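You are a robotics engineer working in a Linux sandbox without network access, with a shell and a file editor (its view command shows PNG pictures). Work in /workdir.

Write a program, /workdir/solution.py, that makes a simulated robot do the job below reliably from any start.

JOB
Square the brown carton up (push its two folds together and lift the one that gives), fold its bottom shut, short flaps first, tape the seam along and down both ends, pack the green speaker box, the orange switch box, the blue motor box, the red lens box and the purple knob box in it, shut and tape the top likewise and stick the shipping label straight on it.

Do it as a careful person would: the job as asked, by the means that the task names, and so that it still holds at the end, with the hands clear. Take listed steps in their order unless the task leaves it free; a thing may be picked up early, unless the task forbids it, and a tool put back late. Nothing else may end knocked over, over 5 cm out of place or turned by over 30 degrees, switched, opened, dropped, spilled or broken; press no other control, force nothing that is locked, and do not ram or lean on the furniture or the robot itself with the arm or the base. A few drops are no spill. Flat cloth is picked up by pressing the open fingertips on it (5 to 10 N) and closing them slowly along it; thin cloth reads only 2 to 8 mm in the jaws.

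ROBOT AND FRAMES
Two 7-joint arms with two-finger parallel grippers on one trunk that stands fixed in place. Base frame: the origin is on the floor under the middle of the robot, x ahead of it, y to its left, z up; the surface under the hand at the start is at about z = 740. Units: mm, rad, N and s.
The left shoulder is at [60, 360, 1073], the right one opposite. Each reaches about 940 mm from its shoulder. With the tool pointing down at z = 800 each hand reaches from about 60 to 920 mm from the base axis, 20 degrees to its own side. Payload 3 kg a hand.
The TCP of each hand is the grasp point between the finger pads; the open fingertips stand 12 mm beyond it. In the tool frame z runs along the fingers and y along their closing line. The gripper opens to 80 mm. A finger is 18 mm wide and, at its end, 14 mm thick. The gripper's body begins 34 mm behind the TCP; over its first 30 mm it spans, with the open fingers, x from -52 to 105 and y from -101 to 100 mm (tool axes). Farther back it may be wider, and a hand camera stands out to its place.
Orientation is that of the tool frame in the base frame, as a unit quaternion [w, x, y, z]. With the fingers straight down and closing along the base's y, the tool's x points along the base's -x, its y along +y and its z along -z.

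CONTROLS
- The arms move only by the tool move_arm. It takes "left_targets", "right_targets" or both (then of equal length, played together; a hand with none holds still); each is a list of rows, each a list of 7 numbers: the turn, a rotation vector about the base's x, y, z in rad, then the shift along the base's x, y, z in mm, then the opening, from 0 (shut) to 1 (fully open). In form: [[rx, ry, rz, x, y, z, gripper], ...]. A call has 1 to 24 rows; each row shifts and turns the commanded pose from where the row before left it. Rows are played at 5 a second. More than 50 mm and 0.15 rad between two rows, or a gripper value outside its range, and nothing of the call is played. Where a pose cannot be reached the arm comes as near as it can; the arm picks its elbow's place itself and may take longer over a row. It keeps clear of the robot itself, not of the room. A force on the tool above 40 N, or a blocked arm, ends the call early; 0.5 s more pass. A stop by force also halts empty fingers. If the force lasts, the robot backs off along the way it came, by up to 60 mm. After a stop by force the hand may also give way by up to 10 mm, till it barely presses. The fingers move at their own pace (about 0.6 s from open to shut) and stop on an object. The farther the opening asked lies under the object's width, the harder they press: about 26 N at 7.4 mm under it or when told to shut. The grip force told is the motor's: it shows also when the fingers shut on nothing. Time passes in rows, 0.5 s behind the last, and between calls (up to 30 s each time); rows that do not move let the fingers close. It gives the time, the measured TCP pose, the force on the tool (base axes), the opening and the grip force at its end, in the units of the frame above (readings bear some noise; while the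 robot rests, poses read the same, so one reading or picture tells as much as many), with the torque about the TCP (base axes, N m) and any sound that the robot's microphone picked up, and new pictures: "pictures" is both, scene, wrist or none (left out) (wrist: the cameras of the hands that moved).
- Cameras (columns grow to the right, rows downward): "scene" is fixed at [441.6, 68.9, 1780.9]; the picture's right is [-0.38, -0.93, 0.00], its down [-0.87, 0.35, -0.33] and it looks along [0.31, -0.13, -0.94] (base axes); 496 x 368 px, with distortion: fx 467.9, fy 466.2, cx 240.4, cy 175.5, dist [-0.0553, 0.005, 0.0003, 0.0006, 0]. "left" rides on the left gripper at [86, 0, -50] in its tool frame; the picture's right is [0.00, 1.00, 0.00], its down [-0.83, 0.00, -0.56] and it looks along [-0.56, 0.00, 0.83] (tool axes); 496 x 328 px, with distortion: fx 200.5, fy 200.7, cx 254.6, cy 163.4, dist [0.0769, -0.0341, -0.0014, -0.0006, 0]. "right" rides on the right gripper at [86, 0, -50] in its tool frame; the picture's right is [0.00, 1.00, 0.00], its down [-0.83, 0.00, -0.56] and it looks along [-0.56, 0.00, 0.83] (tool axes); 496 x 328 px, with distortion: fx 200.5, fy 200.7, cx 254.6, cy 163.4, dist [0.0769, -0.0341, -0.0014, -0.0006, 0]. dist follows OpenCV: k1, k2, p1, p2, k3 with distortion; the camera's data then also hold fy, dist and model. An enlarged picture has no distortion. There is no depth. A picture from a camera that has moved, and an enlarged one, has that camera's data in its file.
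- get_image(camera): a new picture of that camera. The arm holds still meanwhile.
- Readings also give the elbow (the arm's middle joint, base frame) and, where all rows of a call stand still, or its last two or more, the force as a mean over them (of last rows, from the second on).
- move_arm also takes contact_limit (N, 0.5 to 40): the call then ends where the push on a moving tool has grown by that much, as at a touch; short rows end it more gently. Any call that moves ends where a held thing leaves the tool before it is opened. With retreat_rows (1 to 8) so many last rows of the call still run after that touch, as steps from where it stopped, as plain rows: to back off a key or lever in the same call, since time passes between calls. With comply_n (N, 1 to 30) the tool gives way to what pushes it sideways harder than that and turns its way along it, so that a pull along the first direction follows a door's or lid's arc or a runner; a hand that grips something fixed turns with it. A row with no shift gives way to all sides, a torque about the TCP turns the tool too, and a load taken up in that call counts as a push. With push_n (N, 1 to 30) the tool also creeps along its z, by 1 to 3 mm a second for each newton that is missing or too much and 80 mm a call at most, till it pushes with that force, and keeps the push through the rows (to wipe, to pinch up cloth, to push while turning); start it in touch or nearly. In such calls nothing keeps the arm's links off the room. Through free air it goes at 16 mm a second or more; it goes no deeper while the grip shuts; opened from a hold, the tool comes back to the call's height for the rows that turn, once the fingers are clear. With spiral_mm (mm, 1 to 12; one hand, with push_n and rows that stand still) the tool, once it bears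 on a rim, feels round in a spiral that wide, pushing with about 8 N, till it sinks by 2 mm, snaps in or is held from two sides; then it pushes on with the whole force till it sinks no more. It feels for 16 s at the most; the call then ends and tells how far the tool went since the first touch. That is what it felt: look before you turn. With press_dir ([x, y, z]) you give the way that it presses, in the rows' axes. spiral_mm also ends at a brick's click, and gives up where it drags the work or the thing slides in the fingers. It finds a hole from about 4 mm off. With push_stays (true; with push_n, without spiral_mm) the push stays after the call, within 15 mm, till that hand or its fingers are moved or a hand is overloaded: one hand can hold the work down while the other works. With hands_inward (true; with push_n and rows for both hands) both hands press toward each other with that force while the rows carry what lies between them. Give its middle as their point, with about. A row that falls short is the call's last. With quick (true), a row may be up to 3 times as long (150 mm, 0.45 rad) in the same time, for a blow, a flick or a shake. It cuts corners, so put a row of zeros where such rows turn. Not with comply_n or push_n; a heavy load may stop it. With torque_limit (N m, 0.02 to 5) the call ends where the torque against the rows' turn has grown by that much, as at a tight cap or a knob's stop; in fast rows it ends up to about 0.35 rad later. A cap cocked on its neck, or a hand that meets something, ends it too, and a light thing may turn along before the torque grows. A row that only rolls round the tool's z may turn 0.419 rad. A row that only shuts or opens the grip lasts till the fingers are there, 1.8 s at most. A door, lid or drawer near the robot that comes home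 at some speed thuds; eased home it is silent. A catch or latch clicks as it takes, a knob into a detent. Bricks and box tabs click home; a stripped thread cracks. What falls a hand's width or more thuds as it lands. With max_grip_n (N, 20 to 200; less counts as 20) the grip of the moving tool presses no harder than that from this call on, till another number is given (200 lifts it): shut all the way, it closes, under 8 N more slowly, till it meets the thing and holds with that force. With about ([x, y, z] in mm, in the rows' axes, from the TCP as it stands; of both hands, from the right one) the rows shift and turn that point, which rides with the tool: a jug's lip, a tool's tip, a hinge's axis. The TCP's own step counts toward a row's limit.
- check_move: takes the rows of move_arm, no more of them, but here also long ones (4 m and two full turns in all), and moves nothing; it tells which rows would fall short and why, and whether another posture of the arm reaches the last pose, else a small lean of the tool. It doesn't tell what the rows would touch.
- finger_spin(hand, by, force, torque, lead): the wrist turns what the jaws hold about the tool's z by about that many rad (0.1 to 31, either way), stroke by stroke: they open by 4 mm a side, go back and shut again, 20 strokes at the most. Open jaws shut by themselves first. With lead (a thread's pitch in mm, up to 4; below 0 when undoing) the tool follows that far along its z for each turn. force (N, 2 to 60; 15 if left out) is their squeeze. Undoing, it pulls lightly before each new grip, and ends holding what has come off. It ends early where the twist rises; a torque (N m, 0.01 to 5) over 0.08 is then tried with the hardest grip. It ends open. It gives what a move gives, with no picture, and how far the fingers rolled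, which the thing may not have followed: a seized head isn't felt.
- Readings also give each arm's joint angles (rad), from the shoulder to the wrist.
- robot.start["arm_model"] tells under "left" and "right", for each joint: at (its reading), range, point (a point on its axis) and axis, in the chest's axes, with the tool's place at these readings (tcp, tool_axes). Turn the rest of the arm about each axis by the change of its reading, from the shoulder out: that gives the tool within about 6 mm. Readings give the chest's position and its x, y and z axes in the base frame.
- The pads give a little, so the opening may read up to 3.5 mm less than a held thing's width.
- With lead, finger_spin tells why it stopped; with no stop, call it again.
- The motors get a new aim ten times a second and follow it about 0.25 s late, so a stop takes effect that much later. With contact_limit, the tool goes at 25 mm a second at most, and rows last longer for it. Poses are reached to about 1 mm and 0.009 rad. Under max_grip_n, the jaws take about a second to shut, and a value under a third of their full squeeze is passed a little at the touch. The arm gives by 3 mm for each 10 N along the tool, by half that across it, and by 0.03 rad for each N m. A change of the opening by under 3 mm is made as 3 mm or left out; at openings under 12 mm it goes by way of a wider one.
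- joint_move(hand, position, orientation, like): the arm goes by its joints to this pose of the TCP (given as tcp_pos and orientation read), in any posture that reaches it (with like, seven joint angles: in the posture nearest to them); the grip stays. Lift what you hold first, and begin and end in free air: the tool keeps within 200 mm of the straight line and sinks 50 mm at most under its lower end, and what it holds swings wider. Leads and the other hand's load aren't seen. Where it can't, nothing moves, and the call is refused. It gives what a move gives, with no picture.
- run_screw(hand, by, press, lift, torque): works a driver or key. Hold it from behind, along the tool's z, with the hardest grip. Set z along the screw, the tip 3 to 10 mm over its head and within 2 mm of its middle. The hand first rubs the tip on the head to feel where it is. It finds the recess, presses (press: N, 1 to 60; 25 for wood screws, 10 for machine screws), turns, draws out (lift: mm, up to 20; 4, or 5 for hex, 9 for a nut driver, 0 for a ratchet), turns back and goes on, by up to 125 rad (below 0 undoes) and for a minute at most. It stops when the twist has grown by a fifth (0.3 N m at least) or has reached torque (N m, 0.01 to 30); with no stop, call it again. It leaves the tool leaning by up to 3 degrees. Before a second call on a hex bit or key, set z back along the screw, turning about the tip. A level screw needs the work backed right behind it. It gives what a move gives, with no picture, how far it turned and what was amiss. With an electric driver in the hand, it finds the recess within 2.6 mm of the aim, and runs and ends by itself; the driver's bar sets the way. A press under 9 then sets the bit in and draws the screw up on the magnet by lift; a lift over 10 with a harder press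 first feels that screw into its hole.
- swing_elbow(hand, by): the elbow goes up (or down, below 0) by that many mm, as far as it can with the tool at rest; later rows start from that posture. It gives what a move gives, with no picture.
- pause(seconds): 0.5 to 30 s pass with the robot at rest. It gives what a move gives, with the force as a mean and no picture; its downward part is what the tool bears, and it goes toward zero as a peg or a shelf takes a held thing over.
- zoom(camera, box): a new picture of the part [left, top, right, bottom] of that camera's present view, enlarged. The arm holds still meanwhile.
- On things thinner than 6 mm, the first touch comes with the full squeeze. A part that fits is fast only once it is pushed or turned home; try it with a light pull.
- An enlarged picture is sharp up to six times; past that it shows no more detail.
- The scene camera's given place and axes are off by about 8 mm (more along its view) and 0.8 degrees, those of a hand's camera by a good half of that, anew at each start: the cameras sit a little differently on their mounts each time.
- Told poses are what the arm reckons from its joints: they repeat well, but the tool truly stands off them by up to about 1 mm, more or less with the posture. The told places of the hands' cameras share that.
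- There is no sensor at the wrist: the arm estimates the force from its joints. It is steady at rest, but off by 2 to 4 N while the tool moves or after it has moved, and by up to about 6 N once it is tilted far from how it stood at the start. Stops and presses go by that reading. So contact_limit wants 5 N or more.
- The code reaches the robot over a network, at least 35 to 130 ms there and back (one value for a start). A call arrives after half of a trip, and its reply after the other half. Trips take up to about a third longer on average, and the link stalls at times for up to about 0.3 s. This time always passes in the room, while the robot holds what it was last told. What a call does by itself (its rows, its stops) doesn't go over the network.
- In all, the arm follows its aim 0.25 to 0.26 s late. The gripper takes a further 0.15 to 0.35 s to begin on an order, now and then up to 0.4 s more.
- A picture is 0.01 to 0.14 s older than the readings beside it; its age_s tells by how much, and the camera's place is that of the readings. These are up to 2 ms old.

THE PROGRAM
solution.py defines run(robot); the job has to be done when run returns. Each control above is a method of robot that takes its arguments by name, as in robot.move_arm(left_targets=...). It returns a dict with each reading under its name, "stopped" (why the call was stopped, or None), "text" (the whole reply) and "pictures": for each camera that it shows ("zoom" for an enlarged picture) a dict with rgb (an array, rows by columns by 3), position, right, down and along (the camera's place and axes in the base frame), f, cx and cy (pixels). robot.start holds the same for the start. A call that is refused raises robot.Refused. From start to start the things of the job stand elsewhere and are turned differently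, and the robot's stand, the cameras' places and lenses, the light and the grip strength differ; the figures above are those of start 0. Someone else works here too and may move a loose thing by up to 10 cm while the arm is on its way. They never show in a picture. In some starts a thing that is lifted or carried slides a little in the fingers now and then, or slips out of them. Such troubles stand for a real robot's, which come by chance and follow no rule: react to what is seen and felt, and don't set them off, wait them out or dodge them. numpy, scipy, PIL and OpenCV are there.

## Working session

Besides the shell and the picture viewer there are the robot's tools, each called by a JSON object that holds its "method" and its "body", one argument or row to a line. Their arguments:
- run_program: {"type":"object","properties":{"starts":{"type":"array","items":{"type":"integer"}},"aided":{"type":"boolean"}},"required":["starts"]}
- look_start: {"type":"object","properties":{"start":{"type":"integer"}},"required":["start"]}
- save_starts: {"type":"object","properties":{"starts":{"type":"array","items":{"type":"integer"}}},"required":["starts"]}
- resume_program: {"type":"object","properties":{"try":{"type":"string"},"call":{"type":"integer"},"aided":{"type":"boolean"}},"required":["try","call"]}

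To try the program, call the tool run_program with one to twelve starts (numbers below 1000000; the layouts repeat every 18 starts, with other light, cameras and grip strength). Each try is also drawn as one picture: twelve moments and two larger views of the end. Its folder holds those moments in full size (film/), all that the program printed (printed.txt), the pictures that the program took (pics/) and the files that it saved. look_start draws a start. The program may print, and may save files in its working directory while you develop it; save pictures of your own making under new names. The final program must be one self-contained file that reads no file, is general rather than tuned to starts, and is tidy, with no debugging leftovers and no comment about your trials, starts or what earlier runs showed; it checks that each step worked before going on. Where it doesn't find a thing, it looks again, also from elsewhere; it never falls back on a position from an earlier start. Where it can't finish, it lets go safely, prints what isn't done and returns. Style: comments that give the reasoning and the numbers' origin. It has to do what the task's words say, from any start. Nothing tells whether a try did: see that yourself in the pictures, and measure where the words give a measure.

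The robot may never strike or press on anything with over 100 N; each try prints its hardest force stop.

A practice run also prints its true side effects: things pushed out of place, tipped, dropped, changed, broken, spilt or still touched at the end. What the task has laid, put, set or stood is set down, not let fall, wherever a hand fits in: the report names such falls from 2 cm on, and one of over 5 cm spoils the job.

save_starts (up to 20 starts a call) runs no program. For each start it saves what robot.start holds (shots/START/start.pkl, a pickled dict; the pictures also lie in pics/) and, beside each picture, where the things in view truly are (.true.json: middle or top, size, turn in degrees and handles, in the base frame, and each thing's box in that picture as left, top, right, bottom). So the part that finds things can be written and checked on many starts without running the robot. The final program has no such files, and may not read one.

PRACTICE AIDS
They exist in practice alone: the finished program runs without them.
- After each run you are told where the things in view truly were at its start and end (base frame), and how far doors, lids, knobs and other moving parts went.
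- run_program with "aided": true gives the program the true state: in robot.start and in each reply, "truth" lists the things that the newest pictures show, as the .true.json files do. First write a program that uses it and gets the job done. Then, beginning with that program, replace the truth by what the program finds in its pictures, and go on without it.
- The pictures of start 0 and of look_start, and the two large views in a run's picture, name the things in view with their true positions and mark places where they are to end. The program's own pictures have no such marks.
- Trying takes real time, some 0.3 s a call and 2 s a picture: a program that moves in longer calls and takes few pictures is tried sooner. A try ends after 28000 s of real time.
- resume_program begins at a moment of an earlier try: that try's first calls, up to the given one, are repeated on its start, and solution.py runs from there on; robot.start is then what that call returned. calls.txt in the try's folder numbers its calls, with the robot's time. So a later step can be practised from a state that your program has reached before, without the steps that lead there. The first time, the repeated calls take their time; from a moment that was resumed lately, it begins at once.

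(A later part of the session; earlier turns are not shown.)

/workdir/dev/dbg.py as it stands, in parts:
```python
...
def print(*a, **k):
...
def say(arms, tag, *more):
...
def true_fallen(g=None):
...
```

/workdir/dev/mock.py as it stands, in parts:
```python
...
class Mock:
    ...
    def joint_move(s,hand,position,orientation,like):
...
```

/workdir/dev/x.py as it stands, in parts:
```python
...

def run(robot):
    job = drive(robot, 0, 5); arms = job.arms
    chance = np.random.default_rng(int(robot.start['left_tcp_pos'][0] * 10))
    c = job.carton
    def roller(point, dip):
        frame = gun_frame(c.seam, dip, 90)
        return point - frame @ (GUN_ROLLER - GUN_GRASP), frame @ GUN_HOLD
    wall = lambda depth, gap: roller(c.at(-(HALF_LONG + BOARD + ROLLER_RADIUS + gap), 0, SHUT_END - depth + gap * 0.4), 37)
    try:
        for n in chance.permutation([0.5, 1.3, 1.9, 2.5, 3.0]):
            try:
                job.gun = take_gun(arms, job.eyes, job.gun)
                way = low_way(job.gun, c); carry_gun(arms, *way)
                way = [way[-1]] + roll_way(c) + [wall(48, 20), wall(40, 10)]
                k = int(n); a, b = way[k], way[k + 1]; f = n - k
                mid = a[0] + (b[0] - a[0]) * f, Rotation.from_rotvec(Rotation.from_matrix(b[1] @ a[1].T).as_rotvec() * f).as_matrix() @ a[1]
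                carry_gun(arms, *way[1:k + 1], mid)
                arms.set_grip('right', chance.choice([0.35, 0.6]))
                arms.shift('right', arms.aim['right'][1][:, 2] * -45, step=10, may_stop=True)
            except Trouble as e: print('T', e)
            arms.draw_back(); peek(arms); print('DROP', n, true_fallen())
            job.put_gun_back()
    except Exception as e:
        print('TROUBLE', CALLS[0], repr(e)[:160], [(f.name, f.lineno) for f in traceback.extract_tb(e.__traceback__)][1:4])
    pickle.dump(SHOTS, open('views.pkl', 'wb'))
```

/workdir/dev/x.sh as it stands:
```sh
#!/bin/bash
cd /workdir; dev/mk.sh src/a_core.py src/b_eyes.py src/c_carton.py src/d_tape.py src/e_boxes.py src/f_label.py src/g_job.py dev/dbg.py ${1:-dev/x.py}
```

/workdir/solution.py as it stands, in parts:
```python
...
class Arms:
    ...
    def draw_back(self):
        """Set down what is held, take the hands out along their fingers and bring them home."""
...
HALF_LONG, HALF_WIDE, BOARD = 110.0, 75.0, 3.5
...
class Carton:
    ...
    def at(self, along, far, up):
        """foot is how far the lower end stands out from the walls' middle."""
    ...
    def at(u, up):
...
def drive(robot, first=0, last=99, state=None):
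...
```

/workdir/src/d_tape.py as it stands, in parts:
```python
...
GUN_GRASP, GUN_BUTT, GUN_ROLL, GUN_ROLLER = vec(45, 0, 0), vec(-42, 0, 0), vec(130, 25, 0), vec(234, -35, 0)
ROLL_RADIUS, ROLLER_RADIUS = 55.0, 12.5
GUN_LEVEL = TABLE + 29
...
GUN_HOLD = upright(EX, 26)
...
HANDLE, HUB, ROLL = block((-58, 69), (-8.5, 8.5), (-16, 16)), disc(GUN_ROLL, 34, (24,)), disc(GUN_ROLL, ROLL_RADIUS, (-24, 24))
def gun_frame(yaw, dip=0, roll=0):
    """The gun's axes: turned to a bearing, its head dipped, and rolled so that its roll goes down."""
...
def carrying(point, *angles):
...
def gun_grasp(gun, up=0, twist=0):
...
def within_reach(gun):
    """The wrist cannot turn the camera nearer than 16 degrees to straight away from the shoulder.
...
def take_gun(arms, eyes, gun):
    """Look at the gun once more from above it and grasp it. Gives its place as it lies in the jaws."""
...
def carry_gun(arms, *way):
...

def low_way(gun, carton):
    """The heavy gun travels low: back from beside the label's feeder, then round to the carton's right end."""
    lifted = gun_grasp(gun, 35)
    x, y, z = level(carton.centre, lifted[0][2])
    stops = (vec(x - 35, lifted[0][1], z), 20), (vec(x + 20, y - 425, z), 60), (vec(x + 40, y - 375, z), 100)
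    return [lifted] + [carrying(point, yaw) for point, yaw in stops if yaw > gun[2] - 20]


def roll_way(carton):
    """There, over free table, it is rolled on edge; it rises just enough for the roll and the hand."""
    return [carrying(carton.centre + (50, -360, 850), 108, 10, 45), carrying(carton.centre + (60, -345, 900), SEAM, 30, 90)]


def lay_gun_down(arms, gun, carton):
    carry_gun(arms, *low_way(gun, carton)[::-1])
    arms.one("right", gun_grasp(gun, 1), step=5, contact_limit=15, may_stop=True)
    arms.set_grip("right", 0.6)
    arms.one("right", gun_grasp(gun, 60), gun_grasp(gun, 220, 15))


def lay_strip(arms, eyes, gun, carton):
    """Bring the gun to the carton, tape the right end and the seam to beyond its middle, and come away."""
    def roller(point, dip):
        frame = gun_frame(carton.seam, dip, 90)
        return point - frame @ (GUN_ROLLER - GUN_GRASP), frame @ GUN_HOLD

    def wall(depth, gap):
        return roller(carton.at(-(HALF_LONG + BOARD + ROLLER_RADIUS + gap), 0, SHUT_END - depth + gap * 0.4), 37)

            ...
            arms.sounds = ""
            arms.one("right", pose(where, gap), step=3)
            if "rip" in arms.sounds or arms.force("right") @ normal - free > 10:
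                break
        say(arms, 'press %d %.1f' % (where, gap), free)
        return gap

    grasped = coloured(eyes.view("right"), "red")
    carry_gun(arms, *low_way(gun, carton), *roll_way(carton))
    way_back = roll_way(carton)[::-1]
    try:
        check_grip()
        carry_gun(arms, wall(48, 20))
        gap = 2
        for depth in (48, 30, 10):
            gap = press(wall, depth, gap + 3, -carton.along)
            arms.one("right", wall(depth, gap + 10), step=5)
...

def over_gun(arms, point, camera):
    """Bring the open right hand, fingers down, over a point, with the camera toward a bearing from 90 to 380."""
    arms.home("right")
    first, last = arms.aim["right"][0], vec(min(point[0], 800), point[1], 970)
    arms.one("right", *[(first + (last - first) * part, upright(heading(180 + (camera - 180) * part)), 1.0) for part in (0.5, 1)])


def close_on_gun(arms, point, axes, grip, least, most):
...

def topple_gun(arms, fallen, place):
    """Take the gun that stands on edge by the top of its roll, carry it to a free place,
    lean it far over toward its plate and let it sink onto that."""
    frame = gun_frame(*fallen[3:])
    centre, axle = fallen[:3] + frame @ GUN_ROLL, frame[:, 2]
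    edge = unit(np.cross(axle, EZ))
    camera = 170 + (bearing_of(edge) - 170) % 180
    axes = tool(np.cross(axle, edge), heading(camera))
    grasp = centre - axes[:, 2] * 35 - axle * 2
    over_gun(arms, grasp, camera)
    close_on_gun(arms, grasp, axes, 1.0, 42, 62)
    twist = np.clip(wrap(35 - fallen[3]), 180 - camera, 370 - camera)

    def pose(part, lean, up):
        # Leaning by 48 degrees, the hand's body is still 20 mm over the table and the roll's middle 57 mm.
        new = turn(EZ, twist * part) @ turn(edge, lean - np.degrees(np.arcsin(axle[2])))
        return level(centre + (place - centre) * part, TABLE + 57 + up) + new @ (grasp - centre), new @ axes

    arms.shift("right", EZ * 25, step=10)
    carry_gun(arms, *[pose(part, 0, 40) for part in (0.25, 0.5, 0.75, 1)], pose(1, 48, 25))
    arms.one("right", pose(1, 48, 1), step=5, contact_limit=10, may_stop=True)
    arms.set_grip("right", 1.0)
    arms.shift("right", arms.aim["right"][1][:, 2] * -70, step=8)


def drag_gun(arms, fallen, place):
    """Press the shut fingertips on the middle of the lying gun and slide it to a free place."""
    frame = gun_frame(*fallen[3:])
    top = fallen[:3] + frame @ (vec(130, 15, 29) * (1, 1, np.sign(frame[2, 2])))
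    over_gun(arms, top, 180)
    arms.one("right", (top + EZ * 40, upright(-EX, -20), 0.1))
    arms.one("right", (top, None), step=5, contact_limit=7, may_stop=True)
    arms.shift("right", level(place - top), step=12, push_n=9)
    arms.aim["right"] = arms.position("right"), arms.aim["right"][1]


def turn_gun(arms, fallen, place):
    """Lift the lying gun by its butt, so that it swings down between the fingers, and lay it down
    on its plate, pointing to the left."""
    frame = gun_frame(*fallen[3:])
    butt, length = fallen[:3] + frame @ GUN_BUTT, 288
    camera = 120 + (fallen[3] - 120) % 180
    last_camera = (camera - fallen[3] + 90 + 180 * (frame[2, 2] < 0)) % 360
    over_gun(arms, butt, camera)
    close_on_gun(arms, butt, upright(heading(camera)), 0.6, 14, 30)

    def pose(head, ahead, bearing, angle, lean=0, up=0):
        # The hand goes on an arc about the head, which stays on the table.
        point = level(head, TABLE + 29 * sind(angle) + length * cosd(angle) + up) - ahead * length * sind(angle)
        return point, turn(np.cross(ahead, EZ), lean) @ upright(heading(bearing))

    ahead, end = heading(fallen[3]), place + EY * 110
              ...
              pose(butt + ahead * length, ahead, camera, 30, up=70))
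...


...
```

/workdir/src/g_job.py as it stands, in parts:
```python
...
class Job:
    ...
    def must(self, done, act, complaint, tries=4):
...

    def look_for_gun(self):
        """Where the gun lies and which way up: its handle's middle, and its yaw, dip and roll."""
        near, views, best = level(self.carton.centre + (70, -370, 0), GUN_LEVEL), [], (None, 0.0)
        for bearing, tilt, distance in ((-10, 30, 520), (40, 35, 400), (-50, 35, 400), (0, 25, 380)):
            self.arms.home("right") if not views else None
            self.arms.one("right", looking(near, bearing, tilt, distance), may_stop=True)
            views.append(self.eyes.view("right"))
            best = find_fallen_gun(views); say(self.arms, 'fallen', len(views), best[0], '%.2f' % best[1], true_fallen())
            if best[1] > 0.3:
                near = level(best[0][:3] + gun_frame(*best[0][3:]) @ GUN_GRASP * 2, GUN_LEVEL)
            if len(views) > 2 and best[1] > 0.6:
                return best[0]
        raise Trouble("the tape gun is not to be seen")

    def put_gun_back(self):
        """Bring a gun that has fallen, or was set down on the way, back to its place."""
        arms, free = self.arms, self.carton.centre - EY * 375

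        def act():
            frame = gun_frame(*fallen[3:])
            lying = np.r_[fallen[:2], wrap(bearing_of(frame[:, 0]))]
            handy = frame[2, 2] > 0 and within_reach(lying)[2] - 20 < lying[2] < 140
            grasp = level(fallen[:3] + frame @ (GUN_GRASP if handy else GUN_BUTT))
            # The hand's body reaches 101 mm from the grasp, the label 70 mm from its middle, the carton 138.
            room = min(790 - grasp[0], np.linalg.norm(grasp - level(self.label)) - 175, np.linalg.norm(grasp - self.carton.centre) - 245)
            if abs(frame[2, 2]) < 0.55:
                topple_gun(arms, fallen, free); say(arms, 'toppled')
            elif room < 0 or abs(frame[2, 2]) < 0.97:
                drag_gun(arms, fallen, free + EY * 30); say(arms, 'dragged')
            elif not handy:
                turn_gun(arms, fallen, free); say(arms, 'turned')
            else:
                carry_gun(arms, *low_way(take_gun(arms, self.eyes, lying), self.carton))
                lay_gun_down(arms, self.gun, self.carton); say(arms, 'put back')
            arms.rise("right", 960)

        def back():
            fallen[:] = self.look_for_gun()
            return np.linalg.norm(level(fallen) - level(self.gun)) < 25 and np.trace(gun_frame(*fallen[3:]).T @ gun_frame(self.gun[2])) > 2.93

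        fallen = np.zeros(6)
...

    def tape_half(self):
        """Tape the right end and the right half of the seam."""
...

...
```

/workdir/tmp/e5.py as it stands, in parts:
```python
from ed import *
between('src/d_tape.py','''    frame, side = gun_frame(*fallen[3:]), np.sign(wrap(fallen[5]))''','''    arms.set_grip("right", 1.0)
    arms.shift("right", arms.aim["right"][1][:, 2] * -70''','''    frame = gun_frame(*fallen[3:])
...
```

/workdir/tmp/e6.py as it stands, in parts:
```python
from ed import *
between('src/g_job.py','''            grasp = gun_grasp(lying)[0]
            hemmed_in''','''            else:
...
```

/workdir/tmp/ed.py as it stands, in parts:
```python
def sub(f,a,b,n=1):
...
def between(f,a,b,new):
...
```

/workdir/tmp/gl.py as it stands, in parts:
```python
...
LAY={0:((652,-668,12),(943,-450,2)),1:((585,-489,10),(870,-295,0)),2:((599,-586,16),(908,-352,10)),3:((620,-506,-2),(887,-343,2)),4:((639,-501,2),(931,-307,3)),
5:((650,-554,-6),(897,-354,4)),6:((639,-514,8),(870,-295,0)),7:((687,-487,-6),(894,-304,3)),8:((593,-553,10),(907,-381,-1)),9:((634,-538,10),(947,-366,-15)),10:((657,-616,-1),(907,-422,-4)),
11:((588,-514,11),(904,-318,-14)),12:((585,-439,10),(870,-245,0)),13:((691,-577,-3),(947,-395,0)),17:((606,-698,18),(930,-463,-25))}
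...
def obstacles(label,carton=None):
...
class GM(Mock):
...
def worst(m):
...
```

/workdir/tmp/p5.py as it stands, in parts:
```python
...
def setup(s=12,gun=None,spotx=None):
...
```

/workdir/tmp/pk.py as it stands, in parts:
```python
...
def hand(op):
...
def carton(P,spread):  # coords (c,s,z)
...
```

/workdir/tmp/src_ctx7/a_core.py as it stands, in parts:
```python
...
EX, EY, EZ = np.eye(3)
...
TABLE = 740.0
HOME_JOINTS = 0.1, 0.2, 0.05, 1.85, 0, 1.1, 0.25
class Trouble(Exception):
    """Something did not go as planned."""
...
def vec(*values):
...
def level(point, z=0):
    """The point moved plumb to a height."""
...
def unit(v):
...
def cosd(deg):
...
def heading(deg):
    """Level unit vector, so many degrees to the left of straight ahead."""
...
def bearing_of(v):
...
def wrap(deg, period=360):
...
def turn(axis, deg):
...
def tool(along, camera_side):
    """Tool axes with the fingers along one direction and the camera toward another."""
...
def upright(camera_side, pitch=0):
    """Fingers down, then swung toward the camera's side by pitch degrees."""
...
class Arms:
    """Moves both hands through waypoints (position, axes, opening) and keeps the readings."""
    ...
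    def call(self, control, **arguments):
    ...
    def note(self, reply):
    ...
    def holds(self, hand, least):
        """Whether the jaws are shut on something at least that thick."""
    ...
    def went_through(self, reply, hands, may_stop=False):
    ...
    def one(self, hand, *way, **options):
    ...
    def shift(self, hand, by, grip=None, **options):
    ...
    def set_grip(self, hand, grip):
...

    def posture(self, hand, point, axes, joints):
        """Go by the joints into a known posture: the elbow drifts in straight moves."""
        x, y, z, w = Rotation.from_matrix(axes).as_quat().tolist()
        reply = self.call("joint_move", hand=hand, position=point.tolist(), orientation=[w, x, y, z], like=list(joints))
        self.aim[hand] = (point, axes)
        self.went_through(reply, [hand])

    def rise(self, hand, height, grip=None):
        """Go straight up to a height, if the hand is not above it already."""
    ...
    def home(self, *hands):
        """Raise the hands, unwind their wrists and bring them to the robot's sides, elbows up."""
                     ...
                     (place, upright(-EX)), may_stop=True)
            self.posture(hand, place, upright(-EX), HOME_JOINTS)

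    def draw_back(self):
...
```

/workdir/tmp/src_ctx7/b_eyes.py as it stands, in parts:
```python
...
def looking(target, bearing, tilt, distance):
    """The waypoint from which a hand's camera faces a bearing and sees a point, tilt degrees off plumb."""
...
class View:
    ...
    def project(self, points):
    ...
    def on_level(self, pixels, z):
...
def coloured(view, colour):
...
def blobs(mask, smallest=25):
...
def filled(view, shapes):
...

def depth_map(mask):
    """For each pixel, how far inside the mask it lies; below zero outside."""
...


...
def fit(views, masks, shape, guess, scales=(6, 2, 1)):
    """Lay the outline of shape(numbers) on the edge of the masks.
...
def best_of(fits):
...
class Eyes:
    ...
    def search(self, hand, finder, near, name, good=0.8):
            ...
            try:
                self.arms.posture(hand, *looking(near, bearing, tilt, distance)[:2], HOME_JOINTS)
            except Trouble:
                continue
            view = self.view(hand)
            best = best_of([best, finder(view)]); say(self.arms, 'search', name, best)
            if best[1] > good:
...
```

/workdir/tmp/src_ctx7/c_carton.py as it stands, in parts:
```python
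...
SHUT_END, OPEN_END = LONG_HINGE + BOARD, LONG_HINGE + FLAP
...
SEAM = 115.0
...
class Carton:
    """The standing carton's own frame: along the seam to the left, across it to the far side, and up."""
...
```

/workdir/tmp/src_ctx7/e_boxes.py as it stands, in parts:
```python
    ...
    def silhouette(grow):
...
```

```bash
cd /workdir/tmp && cp -r ../src src_ctx8 && cat > e1.py <<'E'
from ed import *
between('src/d_tape.py','def low_way(','def lay_strip(','''def low_way(gun, carton):
    """The grasp point and yaw of the gun on its way from its place to the carton, which it travels low:
    back from beside the label's feeder, then round to the carton's right end."""
    place, (x, y, _) = level(gun) + heading(gun[2]) * GUN_GRASP[0], carton.centre
    return [(place, gun[2]), (vec(x - 35, place[1], 0), 20), (vec(x + 20, y - 425, 0), 60), (vec(x + 40, y - 375, 0), 100)]


def carried_low(gun, carton):
    return [carrying(level(point, GUN_LEVEL + 35), yaw) for point, yaw in low_way(gun, carton)]


def roll_way(carton):
    """There, over free table, it is rolled on edge; it rises just enough for the roll and the hand."""
    return [carrying(carton.centre + (10, -380, 850), 108, 10, 45), carrying(carton.centre + (25, -365, 900), SEAM, 30, 90)]


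def lay_gun_down(arms, gun, carton):
    carry_gun(arms, *carried_low(gun, carton)[::-1])
    arms.one("right", gun_grasp(gun, 1), step=5, contact_limit=15, may_stop=True)
    arms.set_grip("right", 0.6)
    arms.one("right", gun_grasp(gun, 60), gun_grasp(gun, 220, 15))


''')
sub('src/d_tape.py','carry_gun(arms, *low_way(gun, carton), *roll_way(carton))','carry_gun(arms, *carried_low(gun, carton), *roll_way(carton))')
sub('src/d_tape.py','def over_gun(','''# The ways in which the gun can rest: the height of its handle's middle, its dip and its roll.
# On its plate, plate up, on roll and butt, on roll and roller, on butt and roller.
GUN_RESTS = (GUN_LEVEL, 0, 0), (GUN_LEVEL, 0, 180), (TABLE + 32, -20, 90), (TABLE + 168, 48, 90), (TABLE + 27, -8, -90)


def find_fallen_gun(views):
    """The middle of the gun's handle and its yaw, dip and roll, from its red handle and its roll."""
    reds = [filled(view, blobs(coloured(view, "red"), 60)) for view in views]
    masks = [filled(view, blobs(red | coloured(view, "brown"), 60)) for view, red in zip(views, reds)]

    def shape(numbers):
        return [part @ gun_frame(*numbers[3:]).T + numbers[:3] for part in (HANDLE, ROLL)]

    def cover(numbers):
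        # How much of the handle is red and of the roll brown. The plate may hide the roll: it counts less.
        handle, roll = shape(numbers)
        return np.mean([0.7 * share_of(red, view, handle) + 0.3 * share_of(mask, view, roll)
                        for view, red, mask in zip(views, reds, masks)])

    guesses = []
    for view, red in zip(views, reds):
        for blob, (z, dip, roll) in itertools.product(blobs(red), GUN_RESTS):
            (x, y), sides, yaw = cv2.minAreaRect(view.on_level(blob[:, 0], z)[:, :2].astype(np.float32))
            if 450 < x < 1050 and -900 < y < 50 and 60 < max(sides) < 200:
                guesses += [vec(x, y, z, yaw + 90 * (sides[1] > sides[0]) + back, dip, roll) for back in (0, 180)]
    fits = [fit(views, masks, shape, guess) for guess in sorted(guesses, key=cover)[-6:]]
    return best_of([(numbers, share * cover(numbers)) for numbers, share in fits])


def over_gun(''')
sub('src/b_eyes.py','def depth_map(','''def silhouette(view, corners):
    return filled(view, [cv2.convexHull(view.project(corners).astype(np.int32))]) & view.known


def share_of(mask, view, corners):
    """How much of a convex thing's silhouette the mask covers."""
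    inside = silhouette(view, corners)
    return np.sum(inside & mask) / (np.sum(inside) + 1)


def depth_map(''')
between('src/d_tape.py','def topple_gun(','def turn_gun(','''def topple_gun(arms, fallen, place):
    """Take the gun that stands on edge by the top of its roll, carry it to a free place,
    lean it far over toward its plate and let it sink onto that."""
    yaw, dip, _ = fallen[3:]
    frame = gun_frame(*fallen[3:])
    centre, axle = fallen[:3] + frame @ GUN_ROLL, frame[:, 2]
    edge = unit(np.cross(axle, EZ))
    camera = 170 + (bearing_of(edge) - 170) % 180
    # The gun that stands on its roll leaves room for the hand and its camera only between handle and roller.
    slant = dip - np.clip(dip, -25 if cosd(camera - yaw) < 0 else 10, 15) if frame[2, 1] < 0 else 0
    slanting = turn(heading(yaw + 90), slant)
    axes = slanting @ tool(np.cross(axle, edge), heading(camera))
    grasp = centre - axes[:, 2] * 35 - axle * 2
    over_gun(arms, grasp - axes[:, 2] * 120, camera)
    close_on_gun(arms, grasp, axes, 1.0, 42, 62)
    twist = np.clip(wrap(60 - yaw), 180 - camera, 370 - camera)

    def pose(part, lean, up):
        # Leaning by 48 degrees, the hand's body is still 20 mm over the table and the roll's middle 57 mm.
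        new = turn(EZ, twist * part) @ turn(edge, lean - np.degrees(np.arcsin(axle[2]))) @ slanting.T
        return level(centre + (place - centre) * part, TABLE + 57 + up) + new @ (grasp - centre), new @ axes

    arms.shift("right", EZ * 25, step=10)
    carry_gun(arms, *[pose(part, 0, 35) for part in (0, 0.25, 0.5, 0.75, 1)], pose(1, 48, 25))
    arms.one("right", pose(1, 48, 1), step=5, contact_limit=10, may_stop=True)
    arms.set_grip("right", 1.0)
    arms.shift("right", arms.aim["right"][1][:, 2] * -70, step=8)


def slide_gun(arms, fallen, way, label):
    """Pinch the top of the lying gun's handle and slide it along a way of (grasp point, yaw),
    as far as the wrist turns. So high a pinch keeps the hand's body above the label."""
    frame = gun_frame(*fallen[3:])
    yaw = (fallen[3] + 60) % 360 - 60
    butt_side = 180 * (yaw < 195)

    def clear_of_label(along):
        return min(np.linalg.norm(level(fallen[:3] + frame[:, 0] * along - label)), 110)

    along = max((40, 15, -10, -35), key=clear_of_label)
    point = fallen[:3] + frame[:, 0] * along + EZ * 17
    over_gun(arms, point, yaw + butt_side)
    close_on_gun(arms, point, upright(heading(yaw + butt_side)), 0.6, 14, 38)
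    # The gun first comes back from the feeder and the carton, and then turns.
    way = [(point, aim) for point, aim in way if aim < yaw + 25 and aim + butt_side > 95] or way[-1:]
    way.insert(0, (way[0][0], yaw))
    arms.one("right", *[(level(point, GUN_LEVEL + 17) + heading(aim) * (along - GUN_GRASP[0]), upright(heading(aim + butt_side)))
                        for point, aim in way], step=12, swing=0.06)
    arms.set_grip("right", 0.6)


''')
between('src/g_job.py','    def look_for_gun(','    def tape_half(','''    def look_for_gun(self):
        """Where the gun lies and which way up: its handle's middle, and its yaw, dip and roll."""
        near, views = level(self.carton.centre + (70, -370, 0), GUN_LEVEL), []
        self.arms.home("right")
        for bearing, tilt, distance in ((-10, 30, 520), (40, 35, 400), (-50, 35, 400), (0, 25, 380), (-25, 50, 450)):
            self.arms.one("right", looking(near, bearing, tilt, distance), may_stop=True)
            views.append(self.eyes.view("right"))
            found, share = find_fallen_gun(views[-3:]); say(self.arms, 'fallen', len(views), found, '%.2f' % share, true_fallen())
            if share > 0.3:
                near = level(found[:3] + gun_frame(*found[3:]) @ GUN_GRASP * 2, GUN_LEVEL)
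            if len(views) > 2 and share > 0.45:
                return found
        raise Trouble("the tape gun is not to be seen")

    def put_gun_back(self):
        """Bring a gun that has fallen, or was set down on the way, back to its place."""
        arms, way, free = self.arms, low_way(self.gun, self.carton)[::-1], self.carton.centre - EY * 375

        def act():
            upness = gun_frame(*fallen[3:])[2, 2]
            if abs(upness) < 0.55:
                topple_gun(arms, fallen, free); say(arms, 'toppled')
            elif upness > 0:
                slide_gun(arms, fallen, way, self.label); say(arms, 'slid')
            elif np.linalg.norm(level(fallen) - free) > 90 or upness > -0.97:
                slide_gun(arms, fallen, [(free, fallen[3] % 360 - 360 * (fallen[3] % 360 > 300))], self.label); say(arms, 'slid free')
            else:
                turn_gun(arms, fallen, free); say(arms, 'turned')
            arms.rise("right", 960)

        def back():
            fallen[:] = self.look_for_gun()
            askew = Rotation.from_matrix(gun_frame(*fallen[3:]).T @ gun_frame(self.gun[2])).magnitude()
            return np.linalg.norm(level(fallen) - level(self.gun)) < 20 and np.degrees(askew) < 12

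        fallen = np.zeros(6)
        if not back():
            self.must(back, act, "the tape gun could not be put back", 8)

''')
E
python3 e1.py; grep -n "self.gun" ../src/g_job.py
```

```text
12:        self.spot = self.label = self.gun = self.flat = self.lying = self.carton = None
43:        self.gun = find("right", find_gun, right[:2], "tape gun", GUN_LEVEL)
256:        arms, way, free = self.arms, low_way(self.gun, self.carton)[::-1], self.carton.centre - EY * 375
272:            askew = Rotation.from_matrix(gun_frame(*fallen[3:]).T @ gun_frame(self.gun[2])).magnitude()
273:            return np.linalg.norm(level(fallen) - level(self.gun)) < 20 and np.degrees(askew) < 12
289:                self.gun = take_gun(arms, self.eyes, self.gun)
291:                    lay_strip(arms, self.eyes, self.gun, self.carton)
294:                        lay_gun_down(arms, self.gun, self.carton)
```

```bash
cd /workdir/tmp && cat > e2.py <<'E'
from ed import *
sub('src/d_tape.py','''    fits = [fit(views, masks, shape, guess) for guess in sorted(guesses, key=cover)[-6:]]
''','''    fits = [fit(views, masks, shape, guess) for guess in sorted(guesses, key=cover)[-6:]]
''')
sub('src/g_job.py','''                slide_gun(arms, fallen, way, self.label); say(arms, 'slid')
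            elif np.linalg.norm(level(fallen) - free) > 90 or upness > -0.97:
                slide_gun(arms, fallen, [(free, fallen[3] % 360 - 360 * (fallen[3] % 360 > 300))], self.label); say(arms, 'slid free')
''','''                slide_gun(arms, fallen, way, self.label); say(arms, 'slid')
            elif np.linalg.norm(level(fallen) - way[0][0]) > 80 or abs(wrap(fallen[3] - way[0][1])) > 25 or upness > -0.97:
                slide_gun(arms, fallen, way[:1], self.label); say(arms, 'slid free')
''')
sub('src/g_job.py','''                self.gun = take_gun(arms, self.eyes, self.gun)
                try:
                    lay_strip(arms, self.eyes, self.gun, self.carton)
                finally:
                    if arms.holds("right", 15):
                        lay_gun_down(arms, self.gun, self.carton)
''','''                gun = take_gun(arms, self.eyes, self.gun)
                if np.linalg.norm(level(gun - self.gun)) > 35:
                    self.gun = gun   # someone has given it a new place
                try:
                    lay_strip(arms, self.eyes, gun, self.carton)
                finally:
                    if arms.holds("right", 15):
                        lay_gun_down(arms, within_reach(self.gun), self.carton)
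''')
sub('src/a_core.py','''    def posture(self, hand, point, axes, joints):
        """Go by the joints into a known posture: the elbow drifts in straight moves."""
        x, y, z, w = Rotation.from_matrix(axes).as_quat().tolist()
        reply = self.call("joint_move", hand=hand, position=point.tolist(), orientation=[w, x, y, z], like=list(joints))
        self.aim[hand] = (point, axes)
        self.went_through(reply, [hand])
''','''    def posture(self, hand, point, axes, joints, may_stop=False):
        """Go by the joints into a known posture: the elbow drifts in straight moves.
        A great change that is refused, as the hand would dip on the way, is made in thirds."""
        x, y, z, w = Rotation.from_matrix(axes).as_quat().tolist()
        first = vec(*self.reading[hand + "_joint angles"])
        for parts in ((1,), (0.33, 0.67, 1)):
            try:
                for part in parts:
                    reply = self.robot.joint_move(hand=hand, position=point.tolist(), orientation=[w, x, y, z],
                                                  like=(first + (joints - first) * part).tolist())
                    self.aim[hand] = (point, axes)
                    if not self.went_through(self.note(reply), [hand], may_stop):
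                        return False
                return True
            except self.robot.Refused as refusal:
                say(self, 'refused', hand, first, point, str(refusal)[:60])
        if not may_stop:
            raise Trouble("the %s arm finds no way" % hand)
        return False
''')
sub('src/a_core.py','''            self.posture(hand, place, upright(-EX), HOME_JOINTS)
''','''            self.posture(hand, place, upright(-EX), HOME_JOINTS, may_stop=True)
''')
sub('src/b_eyes.py','''            try:
                self.arms.posture(hand, *looking(near, bearing, tilt, distance)[:2], HOME_JOINTS)
            except Trouble:
                continue
''','''            self.arms.posture(hand, *looking(near, bearing, tilt, distance)[:2], HOME_JOINTS, may_stop=True)
''')
E
python3 e2.py; cat > g6.py <<'E'
from gl import *
import p5
g,m0,job=p5.setup(7); globals().update({k:v for k,v in g.items() if k not in('print','__builtins__')})
g['hang']=g['true_fallen']=lambda *a:0; g['coloured']=lambda *a:np.ones(3,bool)
def fresh(s):
    gun,label=LAY[s]; c=Carton(vec(np.clip(label[0]-235,630,660),-5),115,SHUT_END); m=GM(); m.O=obstacles(label,c); m.cl={}; A=Arms(m)
    return vec(*gun),vec(*label),c,m,A
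for s in (12,17):
  for f,fn,w in [((815,-558,772,128,-20,90),0,53),((842,-451,772,129,-20,90),0,53),((745,-304,908,112,48,90),0,53),((788,-257,772,-149,-20,90),0,53),((760,-400,767,110,-8,-90),0,53),((700,-500,908,60,48,90),0,53),((700,-300,908,200,48,90),0,53),
     ((824,-386,769,118,0,0),1,22),((805,-342,769,153,0,0),1,22),((559,-459,769,8,0,0),1,22),((760,-250,769,230,0,0),1,22),((620,-410,769,60,0,0),1,22),((693,-424,769,100,0,180),2,22)]:
        gun,label,c,m,A=fresh(s); A.width=lambda h:w; f=vec(*f); free=c.centre-EY*375
        if fn==0: topple_gun(A,f,free)
        if fn==1: slide_gun(A,f,low_way(gun,c)[::-1],label)
        if fn==2: turn_gun(A,f,free)
        A.rise('right',960); print(s,fn,f.round(),worst(m))
E
python3 g6.py
```

```text
12 0 [ 815. -558.  772.  128.  -20.   90.] mar 0.11(q4) sig 0.000 ey 424 err 17 low 868 hand-table 28
12 0 [ 842. -451.  772.  129.  -20.   90.] mar 0.03(q4) sig 0.000 ey 425 err 21 low 868 hand-table 28
12 0 [ 745. -304.  908.  112.   48.   90.] mar 0.19(q4) sig 0.000 ey 433 err 14 low 868 hand-carton 32 hand-table 28
12 0 [ 788. -257.  772. -149.  -20.   90.] mar 0.82(q2) sig 0.091 ey 364 err 0 low 868 hand-carton 20 hand-table 28
12 0 [ 760. -400.  767.  110.   -8.  -90.] mar 0.05(q6) sig 0.103 ey 372 err 0 low 868 hand-table 28
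12 0 [ 700. -500.  908.   60.   48.   90.] mar 0.28(q4) sig 0.000 ey 435 err 12 low 868 hand-table 28
12 0 [ 700. -300.  908.  200.   48.   90.] mar 0.49(q4) sig 0.048 ey 381 err 0 low 868 hand-carton 20 hand-table 28
12 1 [ 824. -386.  769.  118.    0.    0.] mar 0.72(q2) sig 0.111 ey 409 err 0 low 880 hand-feeder 7 hand-label 6 hand-table 34
12 1 [ 805. -342.  769.  153.    0.    0.] mar 0.81(q4) sig 0.133 ey 418 err 0 low 880 hand-feeder 8 hand-label 6 hand-table 34
12 1 [ 559. -459.  769.    8.    0.    0.] mar 0.80(q4) sig 0.175 ey 390 err 0 low 880 hand-table 34
12 1 [ 760. -250.  769.  230.    0.    0.] mar 0.86(q7) sig 0.154 ey 384 err 0 low 880 hand-feeder 29 hand-label 31 hand-table 34
12 1 [ 620. -410.  769.   60.    0.    0.] mar 0.80(q4) sig 0.175 ey 398 err 0 low 881 hand-table 34
12 2 [ 693. -424.  769.  100.    0.  180.] mar 0.48(q7) sig 0.169 ey 436 err 0 low 863 hand-table 16
17 0 [ 815. -558.  772.  128.  -20.   90.] mar 0.00(q4) sig 0.008 ey 443 err 69 low 852 hand-label 32 hand-table 28
17 0 [ 842. -451.  772.  129.  -20.   90.] mar 0.02(q4) sig 0.006 ey 446 err 47 low 868 hand-label 32 hand-table 28
17 0 [ 745. -304.  908.  112.   48.   90.] mar 0.00(q4) sig 0.008 ey 446 err 71 low 847 hand-label 32 hand-carton 23 hand-table 28
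17 0 [ 788. -257.  772. -149.  -20.   90.] mar 0.82(q2) sig 0.091 ey 364 err 0 low 868 hand-carton 20 hand-table 28
17 0 [ 760. -400.  767.  110.   -8.  -90.] mar 0.10(q6) sig 0.116 ey 372 err 0 low 868 hand-table 28
17 0 [ 700. -500.  908.   60.   48.   90.] mar 0.00(q4) sig 0.003 ey 428 err 163 low 777 hand-label 32 hand-table 28
17 0 [ 700. -300.  908.  200.   48.   90.] mar 0.49(q4) sig 0.048 ey 381 err 0 low 868 hand-carton 20 hand-table 28
17 1 [ 824. -386.  769.  118.    0.    0.] mar 0.72(q2) sig 0.111 ey 474 err 0 low 880 hand-feeder 33 hand-label 16 hand-table 34
17 1 [ 805. -342.  769.  153.    0.    0.] mar 0.82(q2) sig 0.133 ey 464 err 0 low 880 hand-label 39 hand-table 34
17 1 [ 559. -459.  769.    8.    0.    0.] mar 0.80(q4) sig 0.161 ey 490 err 0 low 881 hand-table 34
17 1 [ 760. -250.  769.  230.    0.    0.] mar 0.87(q7) sig 0.154 ey 383 err 0 low 880 hand-table 34
17 1 [ 620. -410.  769.   60.    0.    0.] mar 0.93(q4) sig 0.160 ey 477 err 0 low 881 hand-table 34
17 2 [ 693. -424.  769.  100.    0.  180.] mar 0.49(q7) sig 0.168 ey 441 err 0 low 863 hand-table 16
```

```bash
cd /workdir/tmp && sed -i 's/wrap(60 - yaw)/wrap(35 - yaw)/' ../src/d_tape.py && python3 g6.py | grep ' 0 \[' ; cat > g11.py <<'E'
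from gl import *
import p5
g,m0,job=p5.setup(7); globals().update({k:v for k,v in g.items() if k not in('print','__builtins__')})
g['hang']=g['true_fallen']=lambda *a:0; g['coloured']=lambda *a:np.ones(3,bool)
for s in LAY:
    gun,label=LAY[s]; gun=vec(*gun); c=Carton(vec(np.clip(label[0]-235,630,660),-5),115,SHUT_END); m=GM(); m.O=obstacles(label,c); m.cl={}; A=Arms(m); A.width=lambda h:22
    class E: view=lambda s,h:None
    g['find_gun']=lambda v:(gun,1)
    gg=take_gun(A,E(),gun); m.cl={}; m.hold=(GUN_GRASP,GUN_HOLD); 
    carry_gun(A,*carried_low(gg,c),*roll_way(c)); a=worst(m)
    O=m.O; m.O={k:v for k,v in O.items() if k!='carton'}; gun2=gg
    m2=A; 
    print(s,a)
E
python3 g11.py
```

```text
12 0 [ 815. -558.  772.  128.  -20.   90.] mar 0.80(q2) sig 0.101 ey 458 err 0 low 868 hand-table 28
12 0 [ 842. -451.  772.  129.  -20.   90.] mar 0.80(q2) sig 0.101 ey 461 err 0 low 868 hand-table 28
12 0 [ 745. -304.  908.  112.   48.   90.] mar 0.79(q2) sig 0.101 ey 472 err 0 low 868 hand-carton 32 hand-table 28
12 0 [ 788. -257.  772. -149.  -20.   90.] mar 0.82(q2) sig 0.091 ey 364 err 0 low 868 hand-carton 20 hand-table 28
12 0 [ 760. -400.  767.  110.   -8.  -90.] mar 0.66(q4) sig 0.144 ey 363 err 0 low 868 hand-table 28
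12 0 [ 700. -500.  908.   60.   48.   90.] mar 0.79(q2) sig 0.092 ey 474 err 0 low 868 hand-table 28
12 0 [ 700. -300.  908.  200.   48.   90.] mar 0.49(q4) sig 0.048 ey 381 err 0 low 868 hand-carton 20 hand-table 28
17 0 [ 815. -558.  772.  128.  -20.   90.] mar 0.68(q2) sig 0.072 ey 459 err 0 low 868 hand-table 28
17 0 [ 842. -451.  772.  129.  -20.   90.] mar 0.68(q2) sig 0.072 ey 462 err 0 low 868 hand-table 28
17 0 [ 745. -304.  908.  112.   48.   90.] mar 0.67(q2) sig 0.072 ey 470 err 0 low 868 hand-carton 23 hand-table 28
17 0 [ 788. -257.  772. -149.  -20.   90.] mar 0.82(q2) sig 0.091 ey 364 err 0 low 868 hand-carton 20 hand-table 28
17 0 [ 760. -400.  767.  110.   -8.  -90.] mar 0.72(q4) sig 0.133 ey 362 err 0 low 868 hand-table 28
17 0 [ 700. -500.  908.   60.   48.   90.] mar 0.67(q2) sig 0.072 ey 472 err 0 low 868 hand-label 35 hand-table 28
17 0 [ 700. -300.  908.  200.   48.   90.] mar 0.49(q4) sig 0.048 ey 381 err 0 low 868 hand-carton 20 hand-table 28
0 mar 0.49(q2) sig 0.146 ey 384 err 0 low 849 gun-carton 39 gun-table 21
1 mar 0.46(q7) sig 0.146 ey 384 err 0 low 849 gun-feeder 30 gun-label 17 gun-carton 39 gun-table 21
2 mar 0.61(q2) sig 0.146 ey 384 err 0 low 849 gun-label 25 gun-carton 39 gun-table 21
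3 mar 0.32(q7) sig 0.146 ey 384 err 0 low 849 hand-label 38 gun-feeder 30 gun-label 15 gun-carton 39 gun-table 21
4 mar 0.30(q7) sig 0.146 ey 384 err 0 low 849 gun-carton 39 gun-table 21
5 mar 0.25(q7) sig 0.146 ey 384 err 0 low 849 hand-label 39 gun-feeder 34 gun-label 17 gun-carton 39 gun-table 21
6 mar 0.39(q7) sig 0.146 ey 384 err 0 low 849 gun-feeder 31 gun-label 17 gun-carton 39 gun-table 21
7 mar 0.21(q7) sig 0.146 ey 384 err 0 low 849 gun-feeder 33 gun-label 17 gun-carton 39 gun-table 21
8 mar 0.53(q7) sig 0.146 ey 384 err 0 low 849 gun-label 21 gun-carton 39 gun-table 21
9 mar 0.46(q7) sig 0.146 ey 384 err 0 low 849 gun-carton 39 gun-table 21
10 mar 0.29(q7) sig 0.146 ey 384 err 0 low 849 gun-feeder 38 gun-label 20 gun-carton 39 gun-table 21
11 mar 0.51(q7) sig 0.146 ey 384 err 0 low 849 gun-feeder 27 gun-label 19 gun-carton 39 gun-table 21
12 mar 0.39(q7) sig 0.146 ey 384 err 0 low 849 gun-feeder 34 gun-label 23 gun-carton 39 gun-table 21
13 mar 0.16(q7) sig 0.146 ey 384 err 0 low 849 gun-carton 39 gun-table 21
17 mar 0.55(q2) sig 0.146 ey 384 err 0 low 849 gun-label 34 gun-carton 39 gun-table 21
```

```bash
cd /workdir && python3 - <<'E'
s=open('src/d_tape.py').read(); f=s[s.index('def topple_gun'):s.index('def slide_gun')].replace('topple_gun','topple_wrong').replace('pose(1, 48','pose(1, -48')
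open('dev/x.py','w').write('\n\n'+f+'''
def run(robot):
    job = drive(robot, 0, 4); arms = job.arms
    chance = np.random.default_rng(int(robot.start['left_tcp_pos'][0] * 10))
    c = job.carton
    def roller(point, dip):
        frame = gun_frame(c.seam, dip, 90)
        return point - frame @ (GUN_ROLLER - GUN_GRASP), frame @ GUN_HOLD
    wall = lambda depth, gap: roller(c.at(-(HALF_LONG + BOARD + ROLLER_RADIUS + gap), 0, SHUT_END - depth + gap * 0.4), 37)
    wrong = 0
    try:
        for n in [2.5, 1.9, 1.3, 2.2]:
            try:
                gun = take_gun(arms, job.eyes, job.gun)
                way = carried_low(gun, c); carry_gun(arms, *way)
                way = [way[-1]] + roll_way(c) + [wall(48, 25), wall(40, 10)]
                n += chance.uniform(-0.2, 0.2); k = int(n); a, b = way[k], way[k + 1]; f = n - k
                mid = a[0] + (b[0] - a[0]) * f, Rotation.from_rotvec(Rotation.from_matrix(b[1] @ a[1].T).as_rotvec() * f).as_matrix() @ a[1]
                carry_gun(arms, *way[1:k + 1], mid)
                arms.set_grip('right', chance.choice([0.35, 0.6]))
                arms.shift('right', arms.aim['right'][1][:, 2] * -45, step=10, may_stop=True)
            except Trouble as e: print('T', e)
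            arms.draw_back(); fallen = job.look_for_gun(); print('DROP %.1f' % n, fallen.round())
            if abs(gun_frame(*fallen[3:])[2, 2]) < 0.5 and wrong < 2:
                topple_wrong(arms, fallen, c.centre + (30 * wrong, -375, 0)); wrong += 1; arms.rise('right', 960)
            job.put_gun_back()
    except Exception as e:
        print('TROUBLE', CALLS[0], repr(e)[:160], [(f.name, f.lineno) for f in traceback.extract_tb(e.__traceback__)][1:4])
    pickle.dump(SHOTS, open('views.pkl', 'wb'))
''')
E
dev/x.sh; python3 -m py_compile solution.py
```

```text
(no output)
```

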